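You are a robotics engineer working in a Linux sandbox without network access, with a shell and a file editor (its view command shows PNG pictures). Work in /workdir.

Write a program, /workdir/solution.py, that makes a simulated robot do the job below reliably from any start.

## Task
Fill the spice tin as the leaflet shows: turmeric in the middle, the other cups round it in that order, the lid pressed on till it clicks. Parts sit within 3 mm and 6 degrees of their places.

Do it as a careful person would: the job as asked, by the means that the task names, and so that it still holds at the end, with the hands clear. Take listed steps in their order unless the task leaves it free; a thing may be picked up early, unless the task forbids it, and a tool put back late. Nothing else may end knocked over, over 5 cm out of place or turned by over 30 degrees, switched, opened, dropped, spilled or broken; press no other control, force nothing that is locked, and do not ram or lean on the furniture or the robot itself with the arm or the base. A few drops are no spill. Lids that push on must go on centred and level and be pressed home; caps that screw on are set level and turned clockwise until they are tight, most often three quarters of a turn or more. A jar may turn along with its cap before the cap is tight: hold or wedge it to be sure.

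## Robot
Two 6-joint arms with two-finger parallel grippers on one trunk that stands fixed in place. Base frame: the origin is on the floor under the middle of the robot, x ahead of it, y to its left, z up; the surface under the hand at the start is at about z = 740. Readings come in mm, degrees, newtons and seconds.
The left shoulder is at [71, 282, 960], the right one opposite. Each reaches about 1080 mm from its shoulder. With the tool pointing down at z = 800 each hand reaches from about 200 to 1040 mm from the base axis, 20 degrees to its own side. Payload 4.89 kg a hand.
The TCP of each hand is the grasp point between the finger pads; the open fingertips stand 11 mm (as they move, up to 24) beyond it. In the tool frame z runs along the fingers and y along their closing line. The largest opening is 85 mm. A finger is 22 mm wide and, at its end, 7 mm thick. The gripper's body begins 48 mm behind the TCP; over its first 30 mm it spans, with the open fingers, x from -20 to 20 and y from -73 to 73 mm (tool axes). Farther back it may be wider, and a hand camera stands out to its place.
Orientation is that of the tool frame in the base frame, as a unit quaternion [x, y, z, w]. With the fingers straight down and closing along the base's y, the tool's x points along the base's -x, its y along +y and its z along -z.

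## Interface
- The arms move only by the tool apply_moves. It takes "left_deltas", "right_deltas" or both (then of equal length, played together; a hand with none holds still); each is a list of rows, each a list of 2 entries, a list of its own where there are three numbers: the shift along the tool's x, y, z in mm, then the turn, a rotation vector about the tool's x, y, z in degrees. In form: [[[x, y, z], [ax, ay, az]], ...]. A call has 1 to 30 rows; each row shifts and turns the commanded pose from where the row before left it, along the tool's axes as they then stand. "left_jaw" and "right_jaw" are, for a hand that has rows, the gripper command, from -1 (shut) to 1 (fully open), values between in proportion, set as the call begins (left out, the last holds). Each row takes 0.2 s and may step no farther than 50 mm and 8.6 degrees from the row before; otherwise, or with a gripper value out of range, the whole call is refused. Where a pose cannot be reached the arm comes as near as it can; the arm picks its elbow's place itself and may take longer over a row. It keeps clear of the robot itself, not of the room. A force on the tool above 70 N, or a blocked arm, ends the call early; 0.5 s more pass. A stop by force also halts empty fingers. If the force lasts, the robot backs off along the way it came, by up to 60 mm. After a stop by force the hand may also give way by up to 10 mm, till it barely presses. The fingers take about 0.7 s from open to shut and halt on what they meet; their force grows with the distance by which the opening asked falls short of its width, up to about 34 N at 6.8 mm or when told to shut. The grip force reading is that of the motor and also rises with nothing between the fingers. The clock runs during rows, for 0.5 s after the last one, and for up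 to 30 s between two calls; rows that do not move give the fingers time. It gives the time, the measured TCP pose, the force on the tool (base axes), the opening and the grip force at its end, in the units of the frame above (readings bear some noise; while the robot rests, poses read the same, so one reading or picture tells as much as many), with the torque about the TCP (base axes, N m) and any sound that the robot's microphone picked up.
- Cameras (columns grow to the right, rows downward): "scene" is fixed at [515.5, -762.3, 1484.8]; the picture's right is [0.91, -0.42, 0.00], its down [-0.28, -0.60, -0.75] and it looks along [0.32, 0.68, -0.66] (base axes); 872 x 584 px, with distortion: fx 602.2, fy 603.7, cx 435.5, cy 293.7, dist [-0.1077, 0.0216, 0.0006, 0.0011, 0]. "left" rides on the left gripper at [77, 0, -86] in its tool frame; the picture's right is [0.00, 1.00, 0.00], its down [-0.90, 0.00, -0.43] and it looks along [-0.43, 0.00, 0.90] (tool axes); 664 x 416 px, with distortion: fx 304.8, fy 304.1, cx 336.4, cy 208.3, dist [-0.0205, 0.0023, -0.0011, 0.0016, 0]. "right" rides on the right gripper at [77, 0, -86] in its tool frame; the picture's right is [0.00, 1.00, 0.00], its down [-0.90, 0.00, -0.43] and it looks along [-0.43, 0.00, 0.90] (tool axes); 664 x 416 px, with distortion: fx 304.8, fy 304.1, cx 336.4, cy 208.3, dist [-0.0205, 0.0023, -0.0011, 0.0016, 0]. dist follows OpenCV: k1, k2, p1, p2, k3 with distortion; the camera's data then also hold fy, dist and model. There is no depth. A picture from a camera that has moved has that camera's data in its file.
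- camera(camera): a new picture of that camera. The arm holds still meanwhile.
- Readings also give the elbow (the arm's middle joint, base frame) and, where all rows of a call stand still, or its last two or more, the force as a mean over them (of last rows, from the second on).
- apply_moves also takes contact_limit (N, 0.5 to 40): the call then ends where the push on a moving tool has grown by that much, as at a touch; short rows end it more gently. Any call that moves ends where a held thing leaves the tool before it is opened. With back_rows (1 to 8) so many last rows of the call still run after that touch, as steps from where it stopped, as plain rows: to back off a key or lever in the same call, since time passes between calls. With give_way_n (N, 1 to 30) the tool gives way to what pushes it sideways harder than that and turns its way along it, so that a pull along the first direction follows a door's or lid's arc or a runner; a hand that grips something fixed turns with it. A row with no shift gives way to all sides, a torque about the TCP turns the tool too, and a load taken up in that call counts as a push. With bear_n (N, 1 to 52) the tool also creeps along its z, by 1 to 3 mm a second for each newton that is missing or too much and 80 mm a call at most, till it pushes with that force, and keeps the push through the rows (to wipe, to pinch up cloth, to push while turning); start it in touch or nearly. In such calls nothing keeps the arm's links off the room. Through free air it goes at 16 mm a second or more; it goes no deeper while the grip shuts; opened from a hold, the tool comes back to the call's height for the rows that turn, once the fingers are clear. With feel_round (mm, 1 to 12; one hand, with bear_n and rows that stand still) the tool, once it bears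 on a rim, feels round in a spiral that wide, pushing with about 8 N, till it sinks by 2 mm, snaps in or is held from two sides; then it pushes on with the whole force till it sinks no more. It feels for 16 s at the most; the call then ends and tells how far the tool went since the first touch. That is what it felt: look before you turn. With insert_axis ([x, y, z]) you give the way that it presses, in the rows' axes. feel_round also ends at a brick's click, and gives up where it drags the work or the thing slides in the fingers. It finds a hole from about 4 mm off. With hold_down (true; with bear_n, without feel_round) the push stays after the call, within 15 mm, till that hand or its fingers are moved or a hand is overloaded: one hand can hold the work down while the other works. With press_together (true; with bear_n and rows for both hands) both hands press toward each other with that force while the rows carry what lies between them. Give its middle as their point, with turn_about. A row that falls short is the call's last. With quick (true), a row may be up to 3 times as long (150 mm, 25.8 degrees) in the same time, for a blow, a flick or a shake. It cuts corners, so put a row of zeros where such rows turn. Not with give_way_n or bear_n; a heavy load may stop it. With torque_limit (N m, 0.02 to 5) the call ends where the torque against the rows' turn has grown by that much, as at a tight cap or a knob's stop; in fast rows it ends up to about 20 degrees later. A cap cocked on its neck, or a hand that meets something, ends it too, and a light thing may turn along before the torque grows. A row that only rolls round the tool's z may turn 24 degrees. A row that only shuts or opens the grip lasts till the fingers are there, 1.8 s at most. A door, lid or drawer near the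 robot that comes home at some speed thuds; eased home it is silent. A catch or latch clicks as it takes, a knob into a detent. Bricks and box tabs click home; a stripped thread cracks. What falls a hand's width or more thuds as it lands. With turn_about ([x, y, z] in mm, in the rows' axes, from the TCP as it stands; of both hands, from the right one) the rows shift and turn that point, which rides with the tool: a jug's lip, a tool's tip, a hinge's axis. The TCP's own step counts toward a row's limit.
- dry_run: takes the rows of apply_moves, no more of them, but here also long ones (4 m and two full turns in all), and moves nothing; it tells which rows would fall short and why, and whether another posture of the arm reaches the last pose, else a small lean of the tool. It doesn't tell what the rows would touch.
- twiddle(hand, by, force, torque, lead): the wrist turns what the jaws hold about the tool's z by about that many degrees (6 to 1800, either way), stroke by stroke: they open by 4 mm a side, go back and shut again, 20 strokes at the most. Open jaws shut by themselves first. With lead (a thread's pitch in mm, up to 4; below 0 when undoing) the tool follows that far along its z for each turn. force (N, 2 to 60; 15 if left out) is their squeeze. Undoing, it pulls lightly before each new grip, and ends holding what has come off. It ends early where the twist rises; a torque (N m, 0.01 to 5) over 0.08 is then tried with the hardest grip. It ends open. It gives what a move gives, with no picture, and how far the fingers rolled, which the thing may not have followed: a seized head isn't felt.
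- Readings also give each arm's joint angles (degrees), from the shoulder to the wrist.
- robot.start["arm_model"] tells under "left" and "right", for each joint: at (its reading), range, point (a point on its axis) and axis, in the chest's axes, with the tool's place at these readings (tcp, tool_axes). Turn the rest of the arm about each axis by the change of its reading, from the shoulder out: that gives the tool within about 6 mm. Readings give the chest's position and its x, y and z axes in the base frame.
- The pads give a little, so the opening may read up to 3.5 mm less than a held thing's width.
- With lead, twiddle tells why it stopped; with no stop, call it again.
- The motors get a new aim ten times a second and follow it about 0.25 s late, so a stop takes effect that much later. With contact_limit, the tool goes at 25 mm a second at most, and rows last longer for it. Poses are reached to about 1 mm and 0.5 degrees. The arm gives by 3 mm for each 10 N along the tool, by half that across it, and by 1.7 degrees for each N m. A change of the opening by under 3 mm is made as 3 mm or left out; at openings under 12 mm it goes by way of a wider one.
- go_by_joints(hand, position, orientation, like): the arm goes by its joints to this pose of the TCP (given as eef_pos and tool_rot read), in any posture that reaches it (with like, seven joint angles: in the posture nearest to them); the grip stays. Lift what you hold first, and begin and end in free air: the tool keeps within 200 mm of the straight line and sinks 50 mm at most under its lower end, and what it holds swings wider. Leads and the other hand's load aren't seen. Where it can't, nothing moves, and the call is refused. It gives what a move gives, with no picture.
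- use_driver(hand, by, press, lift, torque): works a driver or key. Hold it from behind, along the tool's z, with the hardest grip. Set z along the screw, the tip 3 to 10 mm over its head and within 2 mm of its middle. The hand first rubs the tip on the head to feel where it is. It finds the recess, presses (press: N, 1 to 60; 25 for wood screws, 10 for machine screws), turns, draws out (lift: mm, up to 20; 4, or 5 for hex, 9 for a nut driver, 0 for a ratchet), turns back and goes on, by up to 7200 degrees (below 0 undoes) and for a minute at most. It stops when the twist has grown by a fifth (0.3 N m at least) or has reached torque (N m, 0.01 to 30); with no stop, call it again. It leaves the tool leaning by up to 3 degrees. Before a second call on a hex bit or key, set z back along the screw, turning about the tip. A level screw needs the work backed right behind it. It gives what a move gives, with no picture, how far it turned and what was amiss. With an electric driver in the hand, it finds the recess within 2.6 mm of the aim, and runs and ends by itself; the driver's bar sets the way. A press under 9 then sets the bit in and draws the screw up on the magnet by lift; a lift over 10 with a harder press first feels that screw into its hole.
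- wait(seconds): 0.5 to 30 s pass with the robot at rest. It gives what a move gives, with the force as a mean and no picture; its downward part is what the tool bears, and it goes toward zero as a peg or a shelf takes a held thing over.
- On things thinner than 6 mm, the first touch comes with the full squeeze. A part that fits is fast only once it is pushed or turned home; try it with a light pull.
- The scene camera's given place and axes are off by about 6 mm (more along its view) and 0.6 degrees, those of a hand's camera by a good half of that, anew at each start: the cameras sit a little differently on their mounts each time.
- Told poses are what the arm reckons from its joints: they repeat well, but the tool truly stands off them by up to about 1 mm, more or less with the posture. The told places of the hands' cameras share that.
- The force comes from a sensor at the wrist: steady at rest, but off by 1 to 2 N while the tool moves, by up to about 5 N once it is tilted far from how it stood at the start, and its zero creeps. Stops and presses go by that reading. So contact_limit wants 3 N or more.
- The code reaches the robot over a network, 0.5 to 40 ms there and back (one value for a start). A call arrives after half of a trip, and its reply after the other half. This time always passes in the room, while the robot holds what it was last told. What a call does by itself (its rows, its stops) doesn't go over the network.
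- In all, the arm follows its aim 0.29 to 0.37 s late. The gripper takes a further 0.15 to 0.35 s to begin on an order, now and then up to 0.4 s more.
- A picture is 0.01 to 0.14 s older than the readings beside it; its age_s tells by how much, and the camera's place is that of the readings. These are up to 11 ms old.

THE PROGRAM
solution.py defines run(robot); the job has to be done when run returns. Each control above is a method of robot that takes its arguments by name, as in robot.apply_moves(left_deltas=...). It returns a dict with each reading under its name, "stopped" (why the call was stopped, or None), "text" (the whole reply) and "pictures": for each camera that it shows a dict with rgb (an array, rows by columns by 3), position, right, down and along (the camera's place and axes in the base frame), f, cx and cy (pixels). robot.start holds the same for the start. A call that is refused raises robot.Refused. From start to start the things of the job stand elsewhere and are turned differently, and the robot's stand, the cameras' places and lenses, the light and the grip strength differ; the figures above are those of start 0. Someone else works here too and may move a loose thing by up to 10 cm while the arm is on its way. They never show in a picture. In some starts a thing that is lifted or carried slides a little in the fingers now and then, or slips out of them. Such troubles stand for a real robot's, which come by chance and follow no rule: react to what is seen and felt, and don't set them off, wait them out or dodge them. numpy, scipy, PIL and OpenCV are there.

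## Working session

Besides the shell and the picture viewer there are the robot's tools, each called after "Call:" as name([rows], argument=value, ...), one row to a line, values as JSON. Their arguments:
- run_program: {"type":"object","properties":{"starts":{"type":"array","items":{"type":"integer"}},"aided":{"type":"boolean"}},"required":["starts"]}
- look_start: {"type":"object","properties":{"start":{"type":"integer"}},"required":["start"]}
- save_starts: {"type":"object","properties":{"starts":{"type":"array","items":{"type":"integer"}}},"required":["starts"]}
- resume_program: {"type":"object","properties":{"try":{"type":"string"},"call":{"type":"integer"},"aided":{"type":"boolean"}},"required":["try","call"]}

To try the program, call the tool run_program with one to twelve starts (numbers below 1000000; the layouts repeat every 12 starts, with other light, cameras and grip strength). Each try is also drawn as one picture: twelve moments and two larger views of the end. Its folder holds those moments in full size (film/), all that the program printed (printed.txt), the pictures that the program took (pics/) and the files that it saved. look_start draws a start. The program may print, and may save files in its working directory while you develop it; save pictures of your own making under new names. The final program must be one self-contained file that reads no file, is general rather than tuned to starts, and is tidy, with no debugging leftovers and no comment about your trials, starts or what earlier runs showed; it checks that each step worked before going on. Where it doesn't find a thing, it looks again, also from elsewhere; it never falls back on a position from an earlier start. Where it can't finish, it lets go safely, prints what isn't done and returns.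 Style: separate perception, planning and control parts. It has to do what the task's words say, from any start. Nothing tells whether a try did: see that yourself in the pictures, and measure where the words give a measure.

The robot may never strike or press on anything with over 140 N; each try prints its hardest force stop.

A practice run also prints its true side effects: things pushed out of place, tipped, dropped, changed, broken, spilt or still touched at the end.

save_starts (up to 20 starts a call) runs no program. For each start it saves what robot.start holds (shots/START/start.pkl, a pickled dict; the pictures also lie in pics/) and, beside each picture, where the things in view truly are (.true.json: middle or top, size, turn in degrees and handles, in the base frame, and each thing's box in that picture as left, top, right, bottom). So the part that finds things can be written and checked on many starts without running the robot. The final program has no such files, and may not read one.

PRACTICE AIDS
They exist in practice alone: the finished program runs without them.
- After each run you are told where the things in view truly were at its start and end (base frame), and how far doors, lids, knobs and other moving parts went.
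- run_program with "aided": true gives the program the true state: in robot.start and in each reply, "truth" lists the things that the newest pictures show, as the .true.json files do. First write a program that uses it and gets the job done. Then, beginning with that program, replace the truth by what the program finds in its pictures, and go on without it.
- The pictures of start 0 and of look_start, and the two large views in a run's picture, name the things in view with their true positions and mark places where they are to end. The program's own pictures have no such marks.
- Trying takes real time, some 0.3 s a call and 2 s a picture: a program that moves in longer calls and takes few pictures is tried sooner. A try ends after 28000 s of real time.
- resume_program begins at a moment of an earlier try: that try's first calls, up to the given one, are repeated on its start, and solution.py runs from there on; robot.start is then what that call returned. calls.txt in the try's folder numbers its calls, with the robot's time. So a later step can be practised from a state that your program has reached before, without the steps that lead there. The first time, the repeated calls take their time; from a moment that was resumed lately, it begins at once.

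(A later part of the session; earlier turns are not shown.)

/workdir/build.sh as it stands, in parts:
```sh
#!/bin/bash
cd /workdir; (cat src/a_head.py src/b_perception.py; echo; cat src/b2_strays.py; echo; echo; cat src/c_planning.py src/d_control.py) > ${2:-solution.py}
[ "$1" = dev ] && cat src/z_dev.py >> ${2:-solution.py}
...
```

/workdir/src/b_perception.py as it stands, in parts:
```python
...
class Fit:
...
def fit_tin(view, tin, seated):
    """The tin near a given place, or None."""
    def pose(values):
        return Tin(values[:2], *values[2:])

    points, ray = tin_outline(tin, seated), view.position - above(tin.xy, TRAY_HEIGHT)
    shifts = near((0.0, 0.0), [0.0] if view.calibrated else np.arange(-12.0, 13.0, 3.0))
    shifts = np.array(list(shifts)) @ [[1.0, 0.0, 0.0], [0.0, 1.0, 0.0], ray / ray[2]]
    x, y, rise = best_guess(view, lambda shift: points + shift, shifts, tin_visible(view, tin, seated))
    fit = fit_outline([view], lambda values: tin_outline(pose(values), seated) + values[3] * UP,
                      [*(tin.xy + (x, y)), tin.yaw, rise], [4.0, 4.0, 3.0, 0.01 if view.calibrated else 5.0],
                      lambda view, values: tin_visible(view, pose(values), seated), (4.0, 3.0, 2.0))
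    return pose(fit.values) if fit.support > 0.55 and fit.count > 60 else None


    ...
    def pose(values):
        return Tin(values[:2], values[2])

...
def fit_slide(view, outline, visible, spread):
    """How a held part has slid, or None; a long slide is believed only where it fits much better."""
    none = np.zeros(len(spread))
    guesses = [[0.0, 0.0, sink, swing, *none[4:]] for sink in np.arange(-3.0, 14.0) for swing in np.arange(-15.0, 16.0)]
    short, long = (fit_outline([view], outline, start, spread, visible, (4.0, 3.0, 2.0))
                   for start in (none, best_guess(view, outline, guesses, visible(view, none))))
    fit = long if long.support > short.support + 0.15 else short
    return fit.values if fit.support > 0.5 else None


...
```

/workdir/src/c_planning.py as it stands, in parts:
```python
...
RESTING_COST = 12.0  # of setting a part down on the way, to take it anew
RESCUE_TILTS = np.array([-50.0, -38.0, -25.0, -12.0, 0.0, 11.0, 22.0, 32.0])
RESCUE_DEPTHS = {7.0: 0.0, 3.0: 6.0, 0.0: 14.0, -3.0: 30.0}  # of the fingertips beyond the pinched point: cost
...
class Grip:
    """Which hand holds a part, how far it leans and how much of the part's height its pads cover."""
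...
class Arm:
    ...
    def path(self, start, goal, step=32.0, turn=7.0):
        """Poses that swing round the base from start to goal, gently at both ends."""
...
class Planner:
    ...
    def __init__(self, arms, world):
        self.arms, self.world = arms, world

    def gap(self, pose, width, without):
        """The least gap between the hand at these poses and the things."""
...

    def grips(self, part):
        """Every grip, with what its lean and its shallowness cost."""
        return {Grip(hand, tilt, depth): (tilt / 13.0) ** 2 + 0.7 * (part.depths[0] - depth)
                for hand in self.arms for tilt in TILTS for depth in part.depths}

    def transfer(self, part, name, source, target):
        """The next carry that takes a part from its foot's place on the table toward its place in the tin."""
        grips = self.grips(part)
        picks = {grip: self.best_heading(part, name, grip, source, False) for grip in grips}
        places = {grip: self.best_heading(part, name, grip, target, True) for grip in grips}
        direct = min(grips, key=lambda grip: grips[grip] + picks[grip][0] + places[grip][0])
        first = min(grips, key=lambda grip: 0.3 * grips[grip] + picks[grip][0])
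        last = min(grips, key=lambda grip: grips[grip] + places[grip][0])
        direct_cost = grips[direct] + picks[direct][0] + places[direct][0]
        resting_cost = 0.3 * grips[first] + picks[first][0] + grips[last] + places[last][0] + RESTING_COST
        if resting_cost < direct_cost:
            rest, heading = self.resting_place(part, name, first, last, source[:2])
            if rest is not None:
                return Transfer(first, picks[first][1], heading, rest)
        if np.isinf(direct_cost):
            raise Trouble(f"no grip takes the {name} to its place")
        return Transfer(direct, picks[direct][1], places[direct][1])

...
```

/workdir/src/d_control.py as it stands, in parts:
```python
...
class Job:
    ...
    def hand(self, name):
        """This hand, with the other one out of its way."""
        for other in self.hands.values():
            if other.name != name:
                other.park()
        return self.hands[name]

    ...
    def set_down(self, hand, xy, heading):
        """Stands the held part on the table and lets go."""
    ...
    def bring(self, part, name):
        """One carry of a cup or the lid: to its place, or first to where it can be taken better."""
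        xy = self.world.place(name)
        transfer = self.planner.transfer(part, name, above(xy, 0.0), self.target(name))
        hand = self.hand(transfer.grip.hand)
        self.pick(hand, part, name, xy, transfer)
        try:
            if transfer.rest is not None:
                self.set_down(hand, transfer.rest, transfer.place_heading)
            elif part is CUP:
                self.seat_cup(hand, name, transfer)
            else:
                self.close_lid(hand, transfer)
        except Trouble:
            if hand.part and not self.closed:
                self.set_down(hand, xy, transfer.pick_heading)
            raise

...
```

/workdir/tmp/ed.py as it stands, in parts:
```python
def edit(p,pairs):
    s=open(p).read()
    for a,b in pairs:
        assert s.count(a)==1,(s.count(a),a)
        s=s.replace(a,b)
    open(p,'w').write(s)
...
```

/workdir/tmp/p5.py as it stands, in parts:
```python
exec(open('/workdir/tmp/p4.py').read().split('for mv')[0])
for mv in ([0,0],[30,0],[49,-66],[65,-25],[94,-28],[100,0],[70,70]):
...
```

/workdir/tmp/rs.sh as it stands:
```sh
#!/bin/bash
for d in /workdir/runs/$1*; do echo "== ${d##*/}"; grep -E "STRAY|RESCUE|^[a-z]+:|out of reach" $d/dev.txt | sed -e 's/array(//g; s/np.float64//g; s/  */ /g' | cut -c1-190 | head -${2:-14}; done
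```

```bash
cd /workdir && grep -A26 "PLAN cumin" runs/017_start165/dev.txt | sed -e 's/np.float64//g; s/array//g' | cut -c1-170 | head -48;  grep -A12 "PLAN cumin" runs/017_start167/dev.txt | sed -e 's/np.float64//g; s/array//g' | cut -c1-170; grep -h "PLAN" runs/01[2-4]*/dev.txt | grep -o "tilt=[-0-9.]*, depth=[0-9.]*" | sort | uniq -c | sort -rn | tr '\n' ';'
```

```text
#324 PLAN cumin [950.99 195.57] Transfer(grip=Grip(hand='left', tilt=-40.0, depth=9.0), pick_heading=(88.0), place_heading=(-176.0), rest=None)
   #330 fit_cup [951.9  197.41  23.12] d[ 0.16  0.18 -0.08] sup 0.92/66 
   #334 <genexpr> [ 0.63 -0.02  0.59  0.73 -0.17] d[ 0.63 -0.02  0.59] sup 0.85/61 
   #334 <genexpr> [ 0.07 -0.01  0.59  8.86 -0.08] d[ 0.07 -0.01 -0.41] sup 0.67/67 
   #334 fit_tin [661.79 107.17 -10.55   0.  ] d[-0.88  0.55 -0.23] sup 0.87/130 ([661.0, 106.0, 764.0], 0, -161.0)
   #337 fit_tin [661.85 107.56 -10.57  -0.  ] d[ 0.06  0.39 -0.03] sup 0.70/107 ([661.0, 106.0, 764.0], 0, -161.0)
   #339 left [689.7, 151.6, 804.2] F[0.2, 1.2, 0.2] w46.4 ['stopped in row 7 (left the force on the tool changed by as much as w']
   #339 lowered foot [701.41 152.12 755.63] met True seats Tin(xy=([661.85, 107.56]), yaw=(-10.573227918224928), rise=(-0.000113521791914978))
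   #343 <genexpr> [ 0.53 -0.04  0.48  0.67 -0.12] d[ 0.53 -0.04  0.48] sup 0.75/54 
   #343 <genexpr> [ 0.04 -0.03  0.7   8.9  -0.06] d[ 0.04 -0.03 -0.3 ] sup 0.67/67 
   #343 fit_tin [661.93 107.01 -10.5    0.  ] d[-0.77  0.31  0.07] sup 0.87/128 ([661.0, 106.0, 764.0], 0, -161.0)
   #346 fit_tin [661.81 107.45 -10.54  -0.  ] d[-0.12  0.43 -0.04] sup 0.66/99 ([661.0, 106.0, 764.0], 0, -161.0)
   #348 left [689.4, 151.7, 803.1] F[0.6, 0.4, -1.6] w46.4 ['stopped in row 7 (left the force on the tool changed by as much as w']
   #348 lowered foot [701.17 152.55 754.69] met True seats Tin(xy=([661.81, 107.45]), yaw=(-10.54444611393514), rise=(-0.00012717656704170925))
   #352 <genexpr> [ 0.61 -0.06  0.51  0.72 -0.15] d[ 0.61 -0.06  0.51] sup 0.81/58 
   #352 <genexpr> [ 0.06 -0.04  0.93  9.03 -0.  ] d[ 0.06 -0.04 -0.07] sup 0.67/67 
   #352 fit_tin [661.33 107.38 -10.26   0.  ] d[ 0.37 -0.07  0.29] sup 0.91/141 ([660.0, 107.0, 764.0], 0, -161.0)
   #355 fit_tin [661.57 107.63 -10.28  -0.  ] d[-0.61  0.26 -0.02] sup 0.70/106 ([660.0, 107.0, 764.0], 0, -161.0)
   #357 left [687.0, 151.6, 806.0] F[0.1, 1.8, 0.2] w46.4 ['stopped in row 6 (left the force on the tool changed by as much as w']
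   #357 lowered foot [698.88 152.48 757.56] met True seats Tin(xy=([661.57, 107.63]), yaw=(-10.276979625023626), rise=(-0.0002155792564305042))
   #361 <genexpr> [ 0.33 -0.06 -0.32  0.42 -0.04] d[ 0.33 -0.06 -0.32] sup 0.79/57 
   #361 <genexpr> [ 0.05 -0.04  0.89 11.04  0.02] d[ 0.05 -0.04 -0.11] sup 0.62/63 
   #361 fit_tin [661.23 107.29 -10.21   0.  ] d[-0.34  0.51  0.06] sup 0.86/128 ([660.0, 107.0, 764.0], 0, -161.0)
   #364 fit_tin [661.46 107.44 -10.27  -0.  ] d[-0.63  0.15 -0.06] sup 0.68/104 ([660.0, 107.0, 764.0], 0, -161.0)
   #366 left [690.2, 152.2, 795.1] F[-2.0, 1.5, 0.6] w46.4 ['stopped in row 11 (lef: the force on the tool changed by as much as ']
   #366 lowered foot [701.63 152.58 747.5 ] met True seats Tin(xy=([661.46, 107.44]), yaw=(-10.268456014877534), rise=(-0.00014773593541664125))
   #370 fit_tin [661.41 107.36 -10.23   0.  ] d[-0.05 -0.08  0.04] sup 0.92/215 ([660.0, 107.0, 764.0], 0, -161.0)
#283 PLAN cumin [943.73  59.36] Transfer(grip=Grip(hand='left', tilt=-33.0, depth=9.0), pick_heading=(92.0), place_heading=(72.0), rest=None)
   #289 fit_cup [943.56  57.14  23.05] d[ 0.22 -0.36 -0.15] sup 0.82/59 
   #292 <genexpr> [-0.   -0.02  0.04  0.01 -0.  ] d[-0.   -0.02  0.04] sup 0.82/59 
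   #292 <genexpr> [-0.   -0.02  0.04  0.01 -0.  ] d[-0.   -0.02  0.04] sup 0.82/59 
   #292 fit_tin [754.08 -51.     3.46  -0.  ] d[ 0.19 -0.61 -0.28] sup 0.88/409 ([754.0, -51.0, 764.0], 0, -86.0)
   #295 fit_tin [754.1  -51.17   3.49  -0.  ] d[ 0.02 -0.17  0.03] sup 0.87/380 ([754.0, -51.0, 764.0], 0, -86.0)
   #297 left [784.6, 13.4, 804.6] F[1.0, -0.8, -1.4] w46.5 ['stopped in row 7 (left the force on the tool changed by as much as w']
   #297 lowered foot [780.26   2.13 756.25] met True seats Tin(xy=([754.1 , -51.17]), yaw=(3.4913005356235063), rise=(-0.000282699161196473))
   #301 <genexpr> [ 0.01 -0.   -0.03  0.03  0.  ] d[ 0.01 -0.   -0.03] sup 0.83/60 
   #301 <genexpr> [ 0.01 -0.   -0.03  0.03  0.  ] d[ 0.01 -0.   -0.03] sup 0.83/60 
   #301 fit_tin [754.08 -51.19   3.48  -0.  ] d[-0.02 -0.02 -0.01] sup 0.88/411 ([754.0, -51.0, 764.0], 0, -86.0)
   #304 fit_tin [754.21 -51.25   3.5   -0.  ] d[ 0.13 -0.06  0.02] sup 0.87/380 ([754.0, -51.0, 764.0], 0, -86.0)
   #306 left [784.4, 13.4, 793.1] F[0.9, -0.6, 0.2] w46.5 ['stopped in row 13 (lef: the force on the tool changed by as much as ']
     76 tilt=0.0, depth=15.0;     27 tilt=8.0, depth=15.0;     12 tilt=22.0, depth=15.0;      7 tilt=15.0, depth=15.0;      7 tilt=-25.0, depth=12.0;      5 tilt=-40.0, depth=15.0;      5 tilt=-25.0, depth=15.0;      4 tilt=0.0, depth=9.0;      3 tilt=-33.0, depth=9.0;      3 tilt=-33.0, depth=15.0;      2 tilt=15.0, depth=9.0;      2 tilt=-15.0, depth=15.0;      1 tilt=8.0, depth=9.0;      1 tilt=-40.0, depth=9.0;      1 tilt=-15.0, depth=9.0;      1 tilt=-15.0, depth=12.0;
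```

```bash
cd /workdir && python3 - <<'EOF'
import sys; sys.path.insert(0,'/workdir/tmp')
from ed import *
edit('src/b_perception.py',[
('''    return pose(fit.values) if fit.support > 0.55 and fit.count > 60 else None
''','''    return pose(fit.values) if fit.count > 30 and fit.support > (0.55 if fit.count > 60 else 0.68) else None
'''),
('''a long slide is believed only where it fits much better."""''','''a long slide is believed only where a short one fits badly."""'''),
('''    fit = long if long.support > short.support + 0.15 else short
''','''    fit = long if short.support < min(0.68, long.support - 0.08) else short
''')])
edit('src/c_planning.py',[
('''RESCUE_TILTS = np''','''FAILURE_COST = 10.0  # of a lean with which a part has failed to go in
RESCUE_TILTS = np'''),
('''        self.arms, self.world = arms, world
''','''        self.arms, self.world = arms, world
        self.failures = []  # as (name, hand, tilt)
'''),
('''    def grips(self, part):
        """Every grip, with what its lean and its shallowness cost."""
        return {Grip(hand, tilt, depth): (tilt / 13.0) ** 2 + 0.7 * (part.depths[0] - depth)
''','''    def grips(self, part, name):
        """Every grip, with what its lean, its shallowness and its failures cost."""
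        return {Grip(hand, tilt, depth): (tilt / 13.0) ** 2 + 0.7 * (part.depths[0] - depth)
                + FAILURE_COST * self.failures.count((name, hand, tilt))
'''),
('self.grips(part)','self.grips(part, name)')])
edit('src/d_control.py',[
('''            if hand.part and not self.closed:
                self.set_down(hand, xy,''','''            if hand.part and not self.closed:
                self.planner.failures.append((name, hand.name, transfer.grip.tilt))
                self.set_down(hand, xy,''')])
EOF
./build.sh; awk 'length>120{print FILENAME": "FNR}' solution.py; wc -l solution.py; tail -22 solution.py; cp -r src src_v5
```

```text
1565 solution.py
            misses = misses + 1 if self.taken.get(name) is taken else 0
        raise Trouble(f"gave up on the {name}")

    def fill_and_close(self):
        for name in STEPS:
            self.attempt(name)

    def withdraw(self):
        self.let_go()
        for hand in self.hands.values():
            hand.park()


def run(robot):
    job = Job(robot)
    for phase in (job.fill_and_close, job.withdraw):
        try:
            phase()
        except Exception as error:  # whatever ends the work, the hands let go and the rest is told
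            print(f"Stopped: {error}")
    missing = [name for name in STEPS if not job.done(name)]
    print("Not done: " + ", ".join(missing) if missing else "The tin is filled and its lid has clicked.")
```

Call:
run_program(starts=[212,213,214,215,216,217,218,219,220,221,222,223])

```text
start 212: the program ran to its end; ended at 398 s after 206 calls; force stops 0; side effects: none; picture: runs/020_start212/film.png
truly, at the start (base frame, mm): spice tin middle [868.0, -38.0, 764.0], turned -72.0 degrees; turmeric cup middle [648.0, 181.0, 759.0], turned 140.0 degrees; chilli cup middle [699.0, 367.0, 759.0], turned 3.0 degrees; salt cup middle [938.0, 290.0, 759.0], turned -25.0 degrees; mustard cup middle [694.0, 55.0, 759.0], turned 45.0 degrees; lentil cup middle [753.0, 254.0, 759.0], turned -5.0 degrees; fennel cup middle [966.0, 396.0, 759.0], turned 2.0 degrees; cumin cup middle [738.0, 179.0, 759.0], turned 23.0 degrees; spice tin lid middle [773.0, -356.0, 757.0], turned 140.0 degrees
truly, at the end (base frame, mm): spice tin middle [868.0, -37.0, 764.0], turned -72.0 degrees; turmeric cup middle [869.0, -37.0, 764.0], turned 119.0 degrees; chilli cup middle [926.0, -19.0, 764.0], turned -6.0 degrees; salt cup middle [913.0, -77.0, 764.0], turned -81.0 degrees; mustard cup middle [856.0, -96.0, 764.0], turned -95.0 degrees; lentil cup middle [812.0, -56.0, 764.0], turned 159.0 degrees; fennel cup middle [824.0, 4.0, 764.0], turned -58.0 degrees; cumin cup middle [881.0, 22.0, 764.0], turned 17.0 degrees; spice tin lid middle [868.0, -37.0, 796.0], turned 160.0 degrees
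turmeric: the turmeric isn't where it was
The tin is filled and its lid has clicked.

start 213: the program ran to its end; ended at 386 s after 209 calls; force stops 0; side effects: none; picture: runs/020_start213/film.png
truly, at the start (base frame, mm): spice tin middle [661.0, 106.0, 764.0], turned -161.0 degrees; turmeric cup middle [884.0, 322.0, 759.0], turned -120.0 degrees; chilli cup middle [977.0, 385.0, 759.0], turned 158.0 degrees; salt cup middle [780.0, 364.0, 759.0], turned -29.0 degrees; mustard cup middle [848.0, 181.0, 759.0], turned 12.0 degrees; lentil cup middle [619.0, 276.0, 759.0], turned 75.0 degrees; fennel cup middle [1010.0, 113.0, 759.0], turned 8.0 degrees; cumin cup middle [951.0, 197.0, 759.0], turned 13.0 degrees; spice tin lid middle [802.0, -265.0, 757.0], turned 158.0 degrees
truly, at the end (base frame, mm): spice tin middle [661.0, 107.0, 764.0], turned -161.0 degrees; turmeric cup middle [662.0, 106.0, 764.0], turned -140.0 degrees; chilli cup middle [719.0, 96.0, 764.0], turned 133.0 degrees; salt cup middle [680.0, 49.0, 764.0], turned -117.0 degrees; mustard cup middle [622.0, 61.0, 764.0], turned -125.0 degrees; lentil cup middle [601.0, 118.0, 764.0], turned -177.0 degrees; fennel cup middle [641.0, 164.0, 764.0], turned -33.0 degrees; cumin cup middle [699.0, 151.0, 764.0], turned 64.0 degrees; spice tin lid middle [661.0, 107.0, 796.0], turned -170.0 degrees
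mustard: the cup has left the fingers
The tin is filled and its lid has clicked.

start 214: the program ran to its end; ended at 358 s after 198 calls; force stops 0; side effects: none; picture: runs/020_start214/film.png
truly, at the start (base frame, mm): spice tin middle [839.0, 113.0, 764.0], turned -89.0 degrees; turmeric cup middle [741.0, 363.0, 759.0], turned 31.0 degrees; chilli cup middle [577.0, 144.0, 759.0], turned -92.0 degrees; salt cup middle [835.0, 394.0, 759.0], turned -3.0 degrees; mustard cup middle [1024.0, 441.0, 759.0], turned -102.0 degrees; lentil cup middle [1057.0, 365.0, 759.0], turned -5.0 degrees; fennel cup middle [941.0, 398.0, 759.0], turned 36.0 degrees; cumin cup middle [910.0, 288.0, 759.0], turned -97.0 degrees; spice tin lid middle [850.0, -176.0, 757.0], turned 144.0 degrees
truly, at the end (base frame, mm): spice tin middle [839.0, 113.0, 764.0], turned -89.0 degrees; turmeric cup middle [840.0, 113.0, 764.0], turned 11.0 degrees; chilli cup middle [899.0, 114.0, 764.0], turned -88.0 degrees; salt cup middle [870.0, 60.0, 764.0], turned -79.0 degrees; mustard cup middle [810.0, 60.0, 764.0], turned -30.0 degrees; lentil cup middle [780.0, 113.0, 764.0], turned -10.0 degrees; fennel cup middle [808.0, 165.0, 764.0], turned 131.0 degrees; cumin cup middle [869.0, 166.0, 764.0], turned -36.0 degrees; spice tin lid middle [839.0, 113.0, 796.0], turned 164.0 degrees
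The tin is filled and its lid has clicked.

start 215: the program ran to its end; ended at 365 s after 200 calls; force stops 0; side effects: none; picture: runs/020_start215/film.png
truly, at the start (base frame, mm): spice tin middle [754.0, -51.0, 764.0], turned -86.0 degrees; turmeric cup middle [807.0, 188.0, 759.0], turned -89.0 degrees; chilli cup middle [629.0, 264.0, 759.0], turned -45.0 degrees; salt cup middle [953.0, 330.0, 759.0], turned 150.0 degrees; mustard cup middle [738.0, 293.0, 759.0], turned -113.0 degrees; lentil cup middle [980.0, 221.0, 759.0], turned -13.0 degrees; fennel cup middle [695.0, 151.0, 759.0], turned 125.0 degrees; cumin cup middle [944.0, 59.0, 759.0], turned 111.0 degrees; spice tin lid middle [851.0, -307.0, 757.0], turned 69.0 degrees
truly, at the end (base frame, mm): spice tin middle [754.0, -51.0, 764.0], turned -86.0 degrees; turmeric cup middle [755.0, -51.0, 764.0], turned -105.0 degrees; chilli cup middle [814.0, -47.0, 764.0], turned -69.0 degrees; salt cup middle [788.0, -101.0, 764.0], turned 82.0 degrees; mustard cup middle [728.0, -104.0, 764.0], turned 123.0 degrees; lentil cup middle [694.0, -55.0, 764.0], turned 51.0 degrees; fennel cup middle [722.0, 0.0, 764.0], turned -159.0 degrees; cumin cup middle [782.0, 3.0, 764.0], turned 87.0 degrees; spice tin lid middle [754.0, -51.0, 796.0], turned 89.0 degrees
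The tin is filled and its lid has clicked.

start 216: the program ran to its end; ended at 394 s after 212 calls; force stops 0; side effects: none; picture: runs/020_start216/film.png
truly, at the start (base frame, mm): spice tin middle [898.0, -80.0, 764.0], turned -90.0 degrees; turmeric cup middle [613.0, 19.0, 759.0], turned 104.0 degrees; chilli cup middle [1081.0, 190.0, 759.0], turned 128.0 degrees; salt cup middle [822.0, 225.0, 759.0], turned -125.0 degrees; mustard cup middle [757.0, 300.0, 759.0], turned 177.0 degrees; lentil cup middle [742.0, -92.0, 759.0], turned 175.0 degrees; fennel cup middle [905.0, 185.0, 759.0], turned -44.0 degrees; cumin cup middle [728.0, 231.0, 759.0], turned 5.0 degrees; spice tin lid middle [726.0, -352.0, 757.0], turned 107.0 degrees
truly, at the end (base frame, mm): spice tin middle [898.0, -80.0, 764.0], turned -90.0 degrees; turmeric cup middle [898.0, -80.0, 764.0], turned 87.0 degrees; chilli cup middle [958.0, -79.0, 764.0], turned 163.0 degrees; salt cup middle [928.0, -131.0, 764.0], turned -117.0 degrees; mustard cup middle [867.0, -131.0, 764.0], turned -175.0 degrees; lentil cup middle [837.0, -80.0, 764.0], turned -32.0 degrees; fennel cup middle [868.0, -27.0, 764.0], turned -104.0 degrees; cumin cup middle [928.0, -28.0, 764.0], turned 29.0 degrees; spice tin lid middle [898.0, -80.0, 796.0], turned 124.0 degrees
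lid: the lid has left the fingers
The tin is filled and its lid has clicked.

start 217: the program ran to its end; ended at 519 s after 265 calls; force stops 0; side effects: none; picture: runs/020_start217/film.png
truly, at the start (base frame, mm): spice tin middle [801.0, 5.0, 764.0], turned -88.0 degrees; turmeric cup middle [691.0, 251.0, 759.0], turned -127.0 degrees; chilli cup middle [1008.0, -78.0, 759.0], turned -99.0 degrees; salt cup middle [792.0, 313.0, 759.0], turned 48.0 degrees; mustard cup middle [954.0, 308.0, 759.0], turned 172.0 degrees; lentil cup middle [950.0, 117.0, 759.0], turned -64.0 degrees; fennel cup middle [849.0, 400.0, 759.0], turned -162.0 degrees; cumin cup middle [775.0, 157.0, 759.0], turned 166.0 degrees; spice tin lid middle [907.0, -331.0, 757.0], turned -75.0 degrees
truly, at the end (base frame, mm): spice tin middle [801.0, 5.0, 764.0], turned -88.0 degrees; turmeric cup middle [802.0, 4.0, 764.0], turned -145.0 degrees; chilli cup middle [861.0, 8.0, 764.0], turned -160.0 degrees; salt cup middle [833.0, -46.0, 764.0], turned -25.0 degrees; mustard cup middle [773.0, -49.0, 764.0], turned 47.0 degrees; lentil cup middle [742.0, 2.0, 764.0], turned -60.0 degrees; fennel cup middle [768.0, 55.0, 764.0], turned -61.0 degrees; cumin cup middle [829.0, 58.0, 764.0], turned -74.0 degrees; spice tin lid middle [801.0, 5.0, 796.0], turned -50.0 degrees
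chilli: the cup has left the fingers
cumin: the cup has left the fingers
The tin is filled and its lid has clicked.

start 218: the program ran to its end; ended at 435 s after 230 calls; force stops 0; side effects: none; picture: runs/020_start218/film.png
truly, at the start (base frame, mm): spice tin middle [790.0, -45.0, 764.0], turned 178.0 degrees; turmeric cup middle [723.0, 122.0, 759.0], turned 168.0 degrees; chilli cup middle [850.0, 406.0, 759.0], turned 151.0 degrees; salt cup middle [924.0, 293.0, 759.0], turned -58.0 degrees; mustard cup middle [878.0, 174.0, 759.0], turned -28.0 degrees; lentil cup middle [1017.0, -18.0, 759.0], turned -173.0 degrees; fennel cup middle [1050.0, 94.0, 759.0], turned -62.0 degrees; cumin cup middle [770.0, 250.0, 759.0], turned -116.0 degrees; spice tin lid middle [761.0, -315.0, 757.0], turned 46.0 degrees
truly, at the end (base frame, mm): spice tin middle [790.0, -45.0, 764.0], turned 178.0 degrees; turmeric cup middle [791.0, -46.0, 764.0], turned 156.0 degrees; chilli cup middle [844.0, -17.0, 764.0], turned 154.0 degrees; salt cup middle [841.0, -77.0, 764.0], turned -103.0 degrees; mustard cup middle [789.0, -106.0, 764.0], turned -120.0 degrees; lentil cup middle [738.0, -74.0, 764.0], turned -173.0 degrees; fennel cup middle [740.0, -14.0, 764.0], turned -37.0 degrees; cumin cup middle [793.0, 15.0, 764.0], turned -120.0 degrees; spice tin lid middle [790.0, -45.0, 796.0], turned 66.0 degrees
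fennel: the cup has left the fingers
The tin is filled and its lid has clicked.

start 219: the program ran to its end; ended at 404 s after 217 calls; force stops 0; side effects: none; picture: runs/020_start219/film.png
truly, at the start (base frame, mm): spice tin middle [855.0, -62.0, 764.0], turned -88.0 degrees; turmeric cup middle [708.0, 219.0, 759.0], turned 180.0 degrees; chilli cup middle [997.0, 83.0, 759.0], turned -4.0 degrees; salt cup middle [807.0, 375.0, 759.0], turned -40.0 degrees; mustard cup middle [950.0, 316.0, 759.0], turned 54.0 degrees; lentil cup middle [803.0, 85.0, 759.0], turned 71.0 degrees; fennel cup middle [807.0, 172.0, 759.0], turned -62.0 degrees; cumin cup middle [888.0, 123.0, 759.0], turned -120.0 degrees; spice tin lid middle [794.0, -371.0, 757.0], turned -30.0 degrees
truly, at the end (base frame, mm): spice tin middle [856.0, -62.0, 764.0], turned -88.0 degrees; turmeric cup middle [855.0, -62.0, 764.0], turned 160.0 degrees; chilli cup middle [916.0, -61.0, 764.0], turned 0.0 degrees; salt cup middle [887.0, -114.0, 764.0], turned -32.0 degrees; mustard cup middle [827.0, -116.0, 764.0], turned -122.0 degrees; lentil cup middle [795.0, -65.0, 764.0], turned -100.0 degrees; fennel cup middle [823.0, -11.0, 764.0], turned 50.0 degrees; cumin cup middle [883.0, -9.0, 764.0], turned -129.0 degrees; spice tin lid middle [856.0, -62.0, 796.0], turned -6.0 degrees
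The tin is filled and its lid has clicked.

start 220: the program ran to its end; ended at 356 s after 196 calls; force stops 0; side effects: none; picture: runs/020_start220/film.png
truly, at the start (base frame, mm): spice tin middle [858.0, 84.0, 764.0], turned -98.0 degrees; turmeric cup middle [656.0, 93.0, 759.0], turned -173.0 degrees; chilli cup middle [655.0, 304.0, 759.0], turned 60.0 degrees; salt cup middle [909.0, 276.0, 759.0], turned -31.0 degrees; mustard cup middle [801.0, 318.0, 759.0], turned 88.0 degrees; lentil cup middle [1020.0, 324.0, 759.0], turned -20.0 degrees; fennel cup middle [880.0, 417.0, 759.0], turned -122.0 degrees; cumin cup middle [628.0, 199.0, 759.0], turned 107.0 degrees; spice tin lid middle [886.0, -224.0, 757.0], turned -117.0 degrees
truly, at the end (base frame, mm): spice tin middle [858.0, 84.0, 764.0], turned -98.0 degrees; turmeric cup middle [859.0, 84.0, 764.0], turned -169.0 degrees; chilli cup middle [918.0, 76.0, 764.0], turned 48.0 degrees; salt cup middle [880.0, 29.0, 764.0], turned -111.0 degrees; mustard cup middle [822.0, 36.0, 764.0], turned -52.0 degrees; lentil cup middle [799.0, 93.0, 764.0], turned -37.0 degrees; fennel cup middle [836.0, 139.0, 764.0], turned -34.0 degrees; cumin cup middle [895.0, 132.0, 764.0], turned 167.0 degrees; spice tin lid middle [858.0, 84.0, 796.0], turned -97.0 degrees
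The tin is filled and its lid has clicked.

start 221: the program ran to its end; ended at 397 s after 218 calls; force stops 0; side effects: none; picture: runs/020_start221/film.png
truly, at the start (base frame, mm): spice tin middle [774.0, 4.0, 764.0], turned -89.0 degrees; turmeric cup middle [661.0, 231.0, 759.0], turned 142.0 degrees; chilli cup middle [925.0, -88.0, 759.0], turned -101.0 degrees; salt cup middle [965.0, 149.0, 759.0], turned 55.0 degrees; mustard cup middle [771.0, 166.0, 759.0], turned -109.0 degrees; lentil cup middle [644.0, 341.0, 759.0], turned 76.0 degrees; fennel cup middle [863.0, 264.0, 759.0], turned -59.0 degrees; cumin cup middle [873.0, 449.0, 759.0], turned -167.0 degrees; spice tin lid middle [710.0, -308.0, 757.0], turned 178.0 degrees
truly, at the end (base frame, mm): spice tin middle [774.0, 4.0, 764.0], turned -89.0 degrees; turmeric cup middle [775.0, 4.0, 764.0], turned 126.0 degrees; chilli cup middle [834.0, 5.0, 764.0], turned -93.0 degrees; salt cup middle [805.0, -47.0, 764.0], turned -9.0 degrees; mustard cup middle [745.0, -48.0, 764.0], turned 151.0 degrees; lentil cup middle [714.0, 3.0, 764.0], turned -116.0 degrees; fennel cup middle [743.0, 55.0, 764.0], turned 45.0 degrees; cumin cup middle [804.0, 56.0, 764.0], turned -76.0 degrees; spice tin lid middle [774.0, 4.0, 796.0], turned -165.0 degrees
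cumin: the cup has left the fingers
lid: the lid isn't where it was
The tin is filled and its lid has clicked.

start 222: the program ran to its end; ended at 373 s after 207 calls; force stops 0; side effects: none; picture: runs/020_start222/film.png
truly, at the start (base frame, mm): spice tin middle [835.0, 0.0, 764.0], turned -90.0 degrees; turmeric cup middle [812.0, 220.0, 759.0], turned -53.0 degrees; chilli cup middle [982.0, 23.0, 759.0], turned -14.0 degrees; salt cup middle [980.0, 186.0, 759.0], turned 53.0 degrees; mustard cup middle [673.0, -25.0, 759.0], turned 121.0 degrees; lentil cup middle [655.0, 79.0, 759.0], turned -128.0 degrees; fennel cup middle [927.0, 338.0, 759.0], turned -67.0 degrees; cumin cup middle [686.0, 225.0, 759.0], turned -85.0 degrees; spice tin lid middle [754.0, -251.0, 757.0], turned 11.0 degrees
truly, at the end (base frame, mm): spice tin middle [835.0, 0.0, 764.0], turned -90.0 degrees; turmeric cup middle [836.0, 0.0, 764.0], turned -69.0 degrees; chilli cup middle [895.0, 0.0, 764.0], turned -6.0 degrees; salt cup middle [865.0, -52.0, 764.0], turned -11.0 degrees; mustard cup middle [805.0, -52.0, 764.0], turned 17.0 degrees; lentil cup middle [775.0, 0.0, 764.0], turned 4.0 degrees; fennel cup middle [805.0, 52.0, 764.0], turned -85.0 degrees; cumin cup middle [865.0, 52.0, 764.0], turned -21.0 degrees; spice tin lid middle [835.0, 0.0, 796.0], turned 27.0 degrees
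fennel: the fingers didn't close on the fennel
The tin is filled and its lid has clicked.

start 223: the program ran to its end; ended at 385 s after 212 calls; force stops 0; side effects: none; picture: runs/020_start223/film.png
truly, at the start (base frame, mm): spice tin middle [874.0, 21.0, 764.0], turned -92.0 degrees; turmeric cup middle [929.0, 199.0, 759.0], turned -135.0 degrees; chilli cup middle [715.0, 372.0, 759.0], turned -172.0 degrees; salt cup middle [1004.0, 357.0, 759.0], turned 42.0 degrees; mustard cup middle [768.0, 275.0, 759.0], turned -14.0 degrees; lentil cup middle [922.0, 299.0, 759.0], turned 154.0 degrees; fennel cup middle [844.0, 296.0, 759.0], turned 112.0 degrees; cumin cup middle [1022.0, -43.0, 759.0], turned -69.0 degrees; spice tin lid middle [904.0, -272.0, 757.0], turned -120.0 degrees
truly, at the end (base frame, mm): spice tin middle [874.0, 21.0, 764.0], turned -92.0 degrees; turmeric cup middle [874.0, 21.0, 764.0], turned -147.0 degrees; chilli cup middle [934.0, 19.0, 764.0], turned 164.0 degrees; salt cup middle [901.0, -31.0, 764.0], turned -37.0 degrees; mustard cup middle [842.0, -30.0, 764.0], turned -105.0 degrees; lentil cup middle [814.0, 24.0, 764.0], turned 135.0 degrees; fennel cup middle [846.0, 75.0, 764.0], turned -148.0 degrees; cumin cup middle [905.0, 73.0, 764.0], turned -58.0 degrees; spice tin lid middle [874.0, 21.0, 796.0], turned -100.0 degrees
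mustard: the cup has left the fingers
The tin is filled and its lid has clicked.
```

View /workdir/runs/020_start217/film.png

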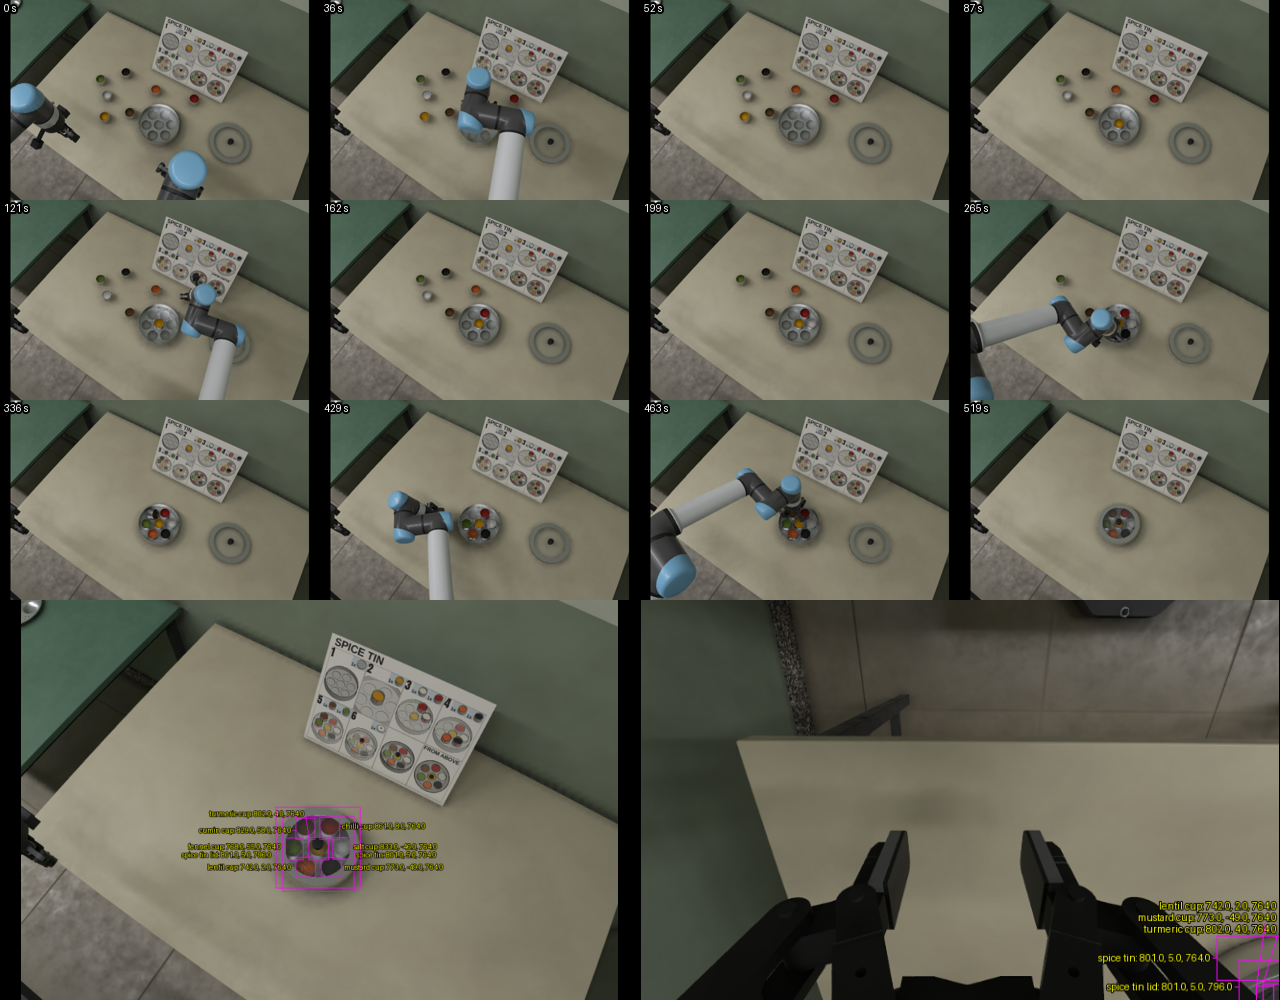

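```bash
cd /workdir && ls runs/020_start213 runs/020_start213/film; ls runs/020_start213/pics | tail -8; cat runs/020_start213/printed.txt
```

```text
runs/020_start213:
calls.txt
film
film.png
pics
printed.txt
solution.py

runs/020_start213/film:
00_0s.png
01_22s.png
02_51s.png
03_76s.png
04_93s.png
05_120s.png
06_161s.png
07_183s.png
08_222s.png
09_266s.png
10_340s.png
11_386s.png
216_right.json
216_right.png
220_right.json
220_right.png
223_right.json
223_right.png
227_right.json
227_right.png
mustard: the cup has left the fingers
The tin is filled and its lid has clicked.
```

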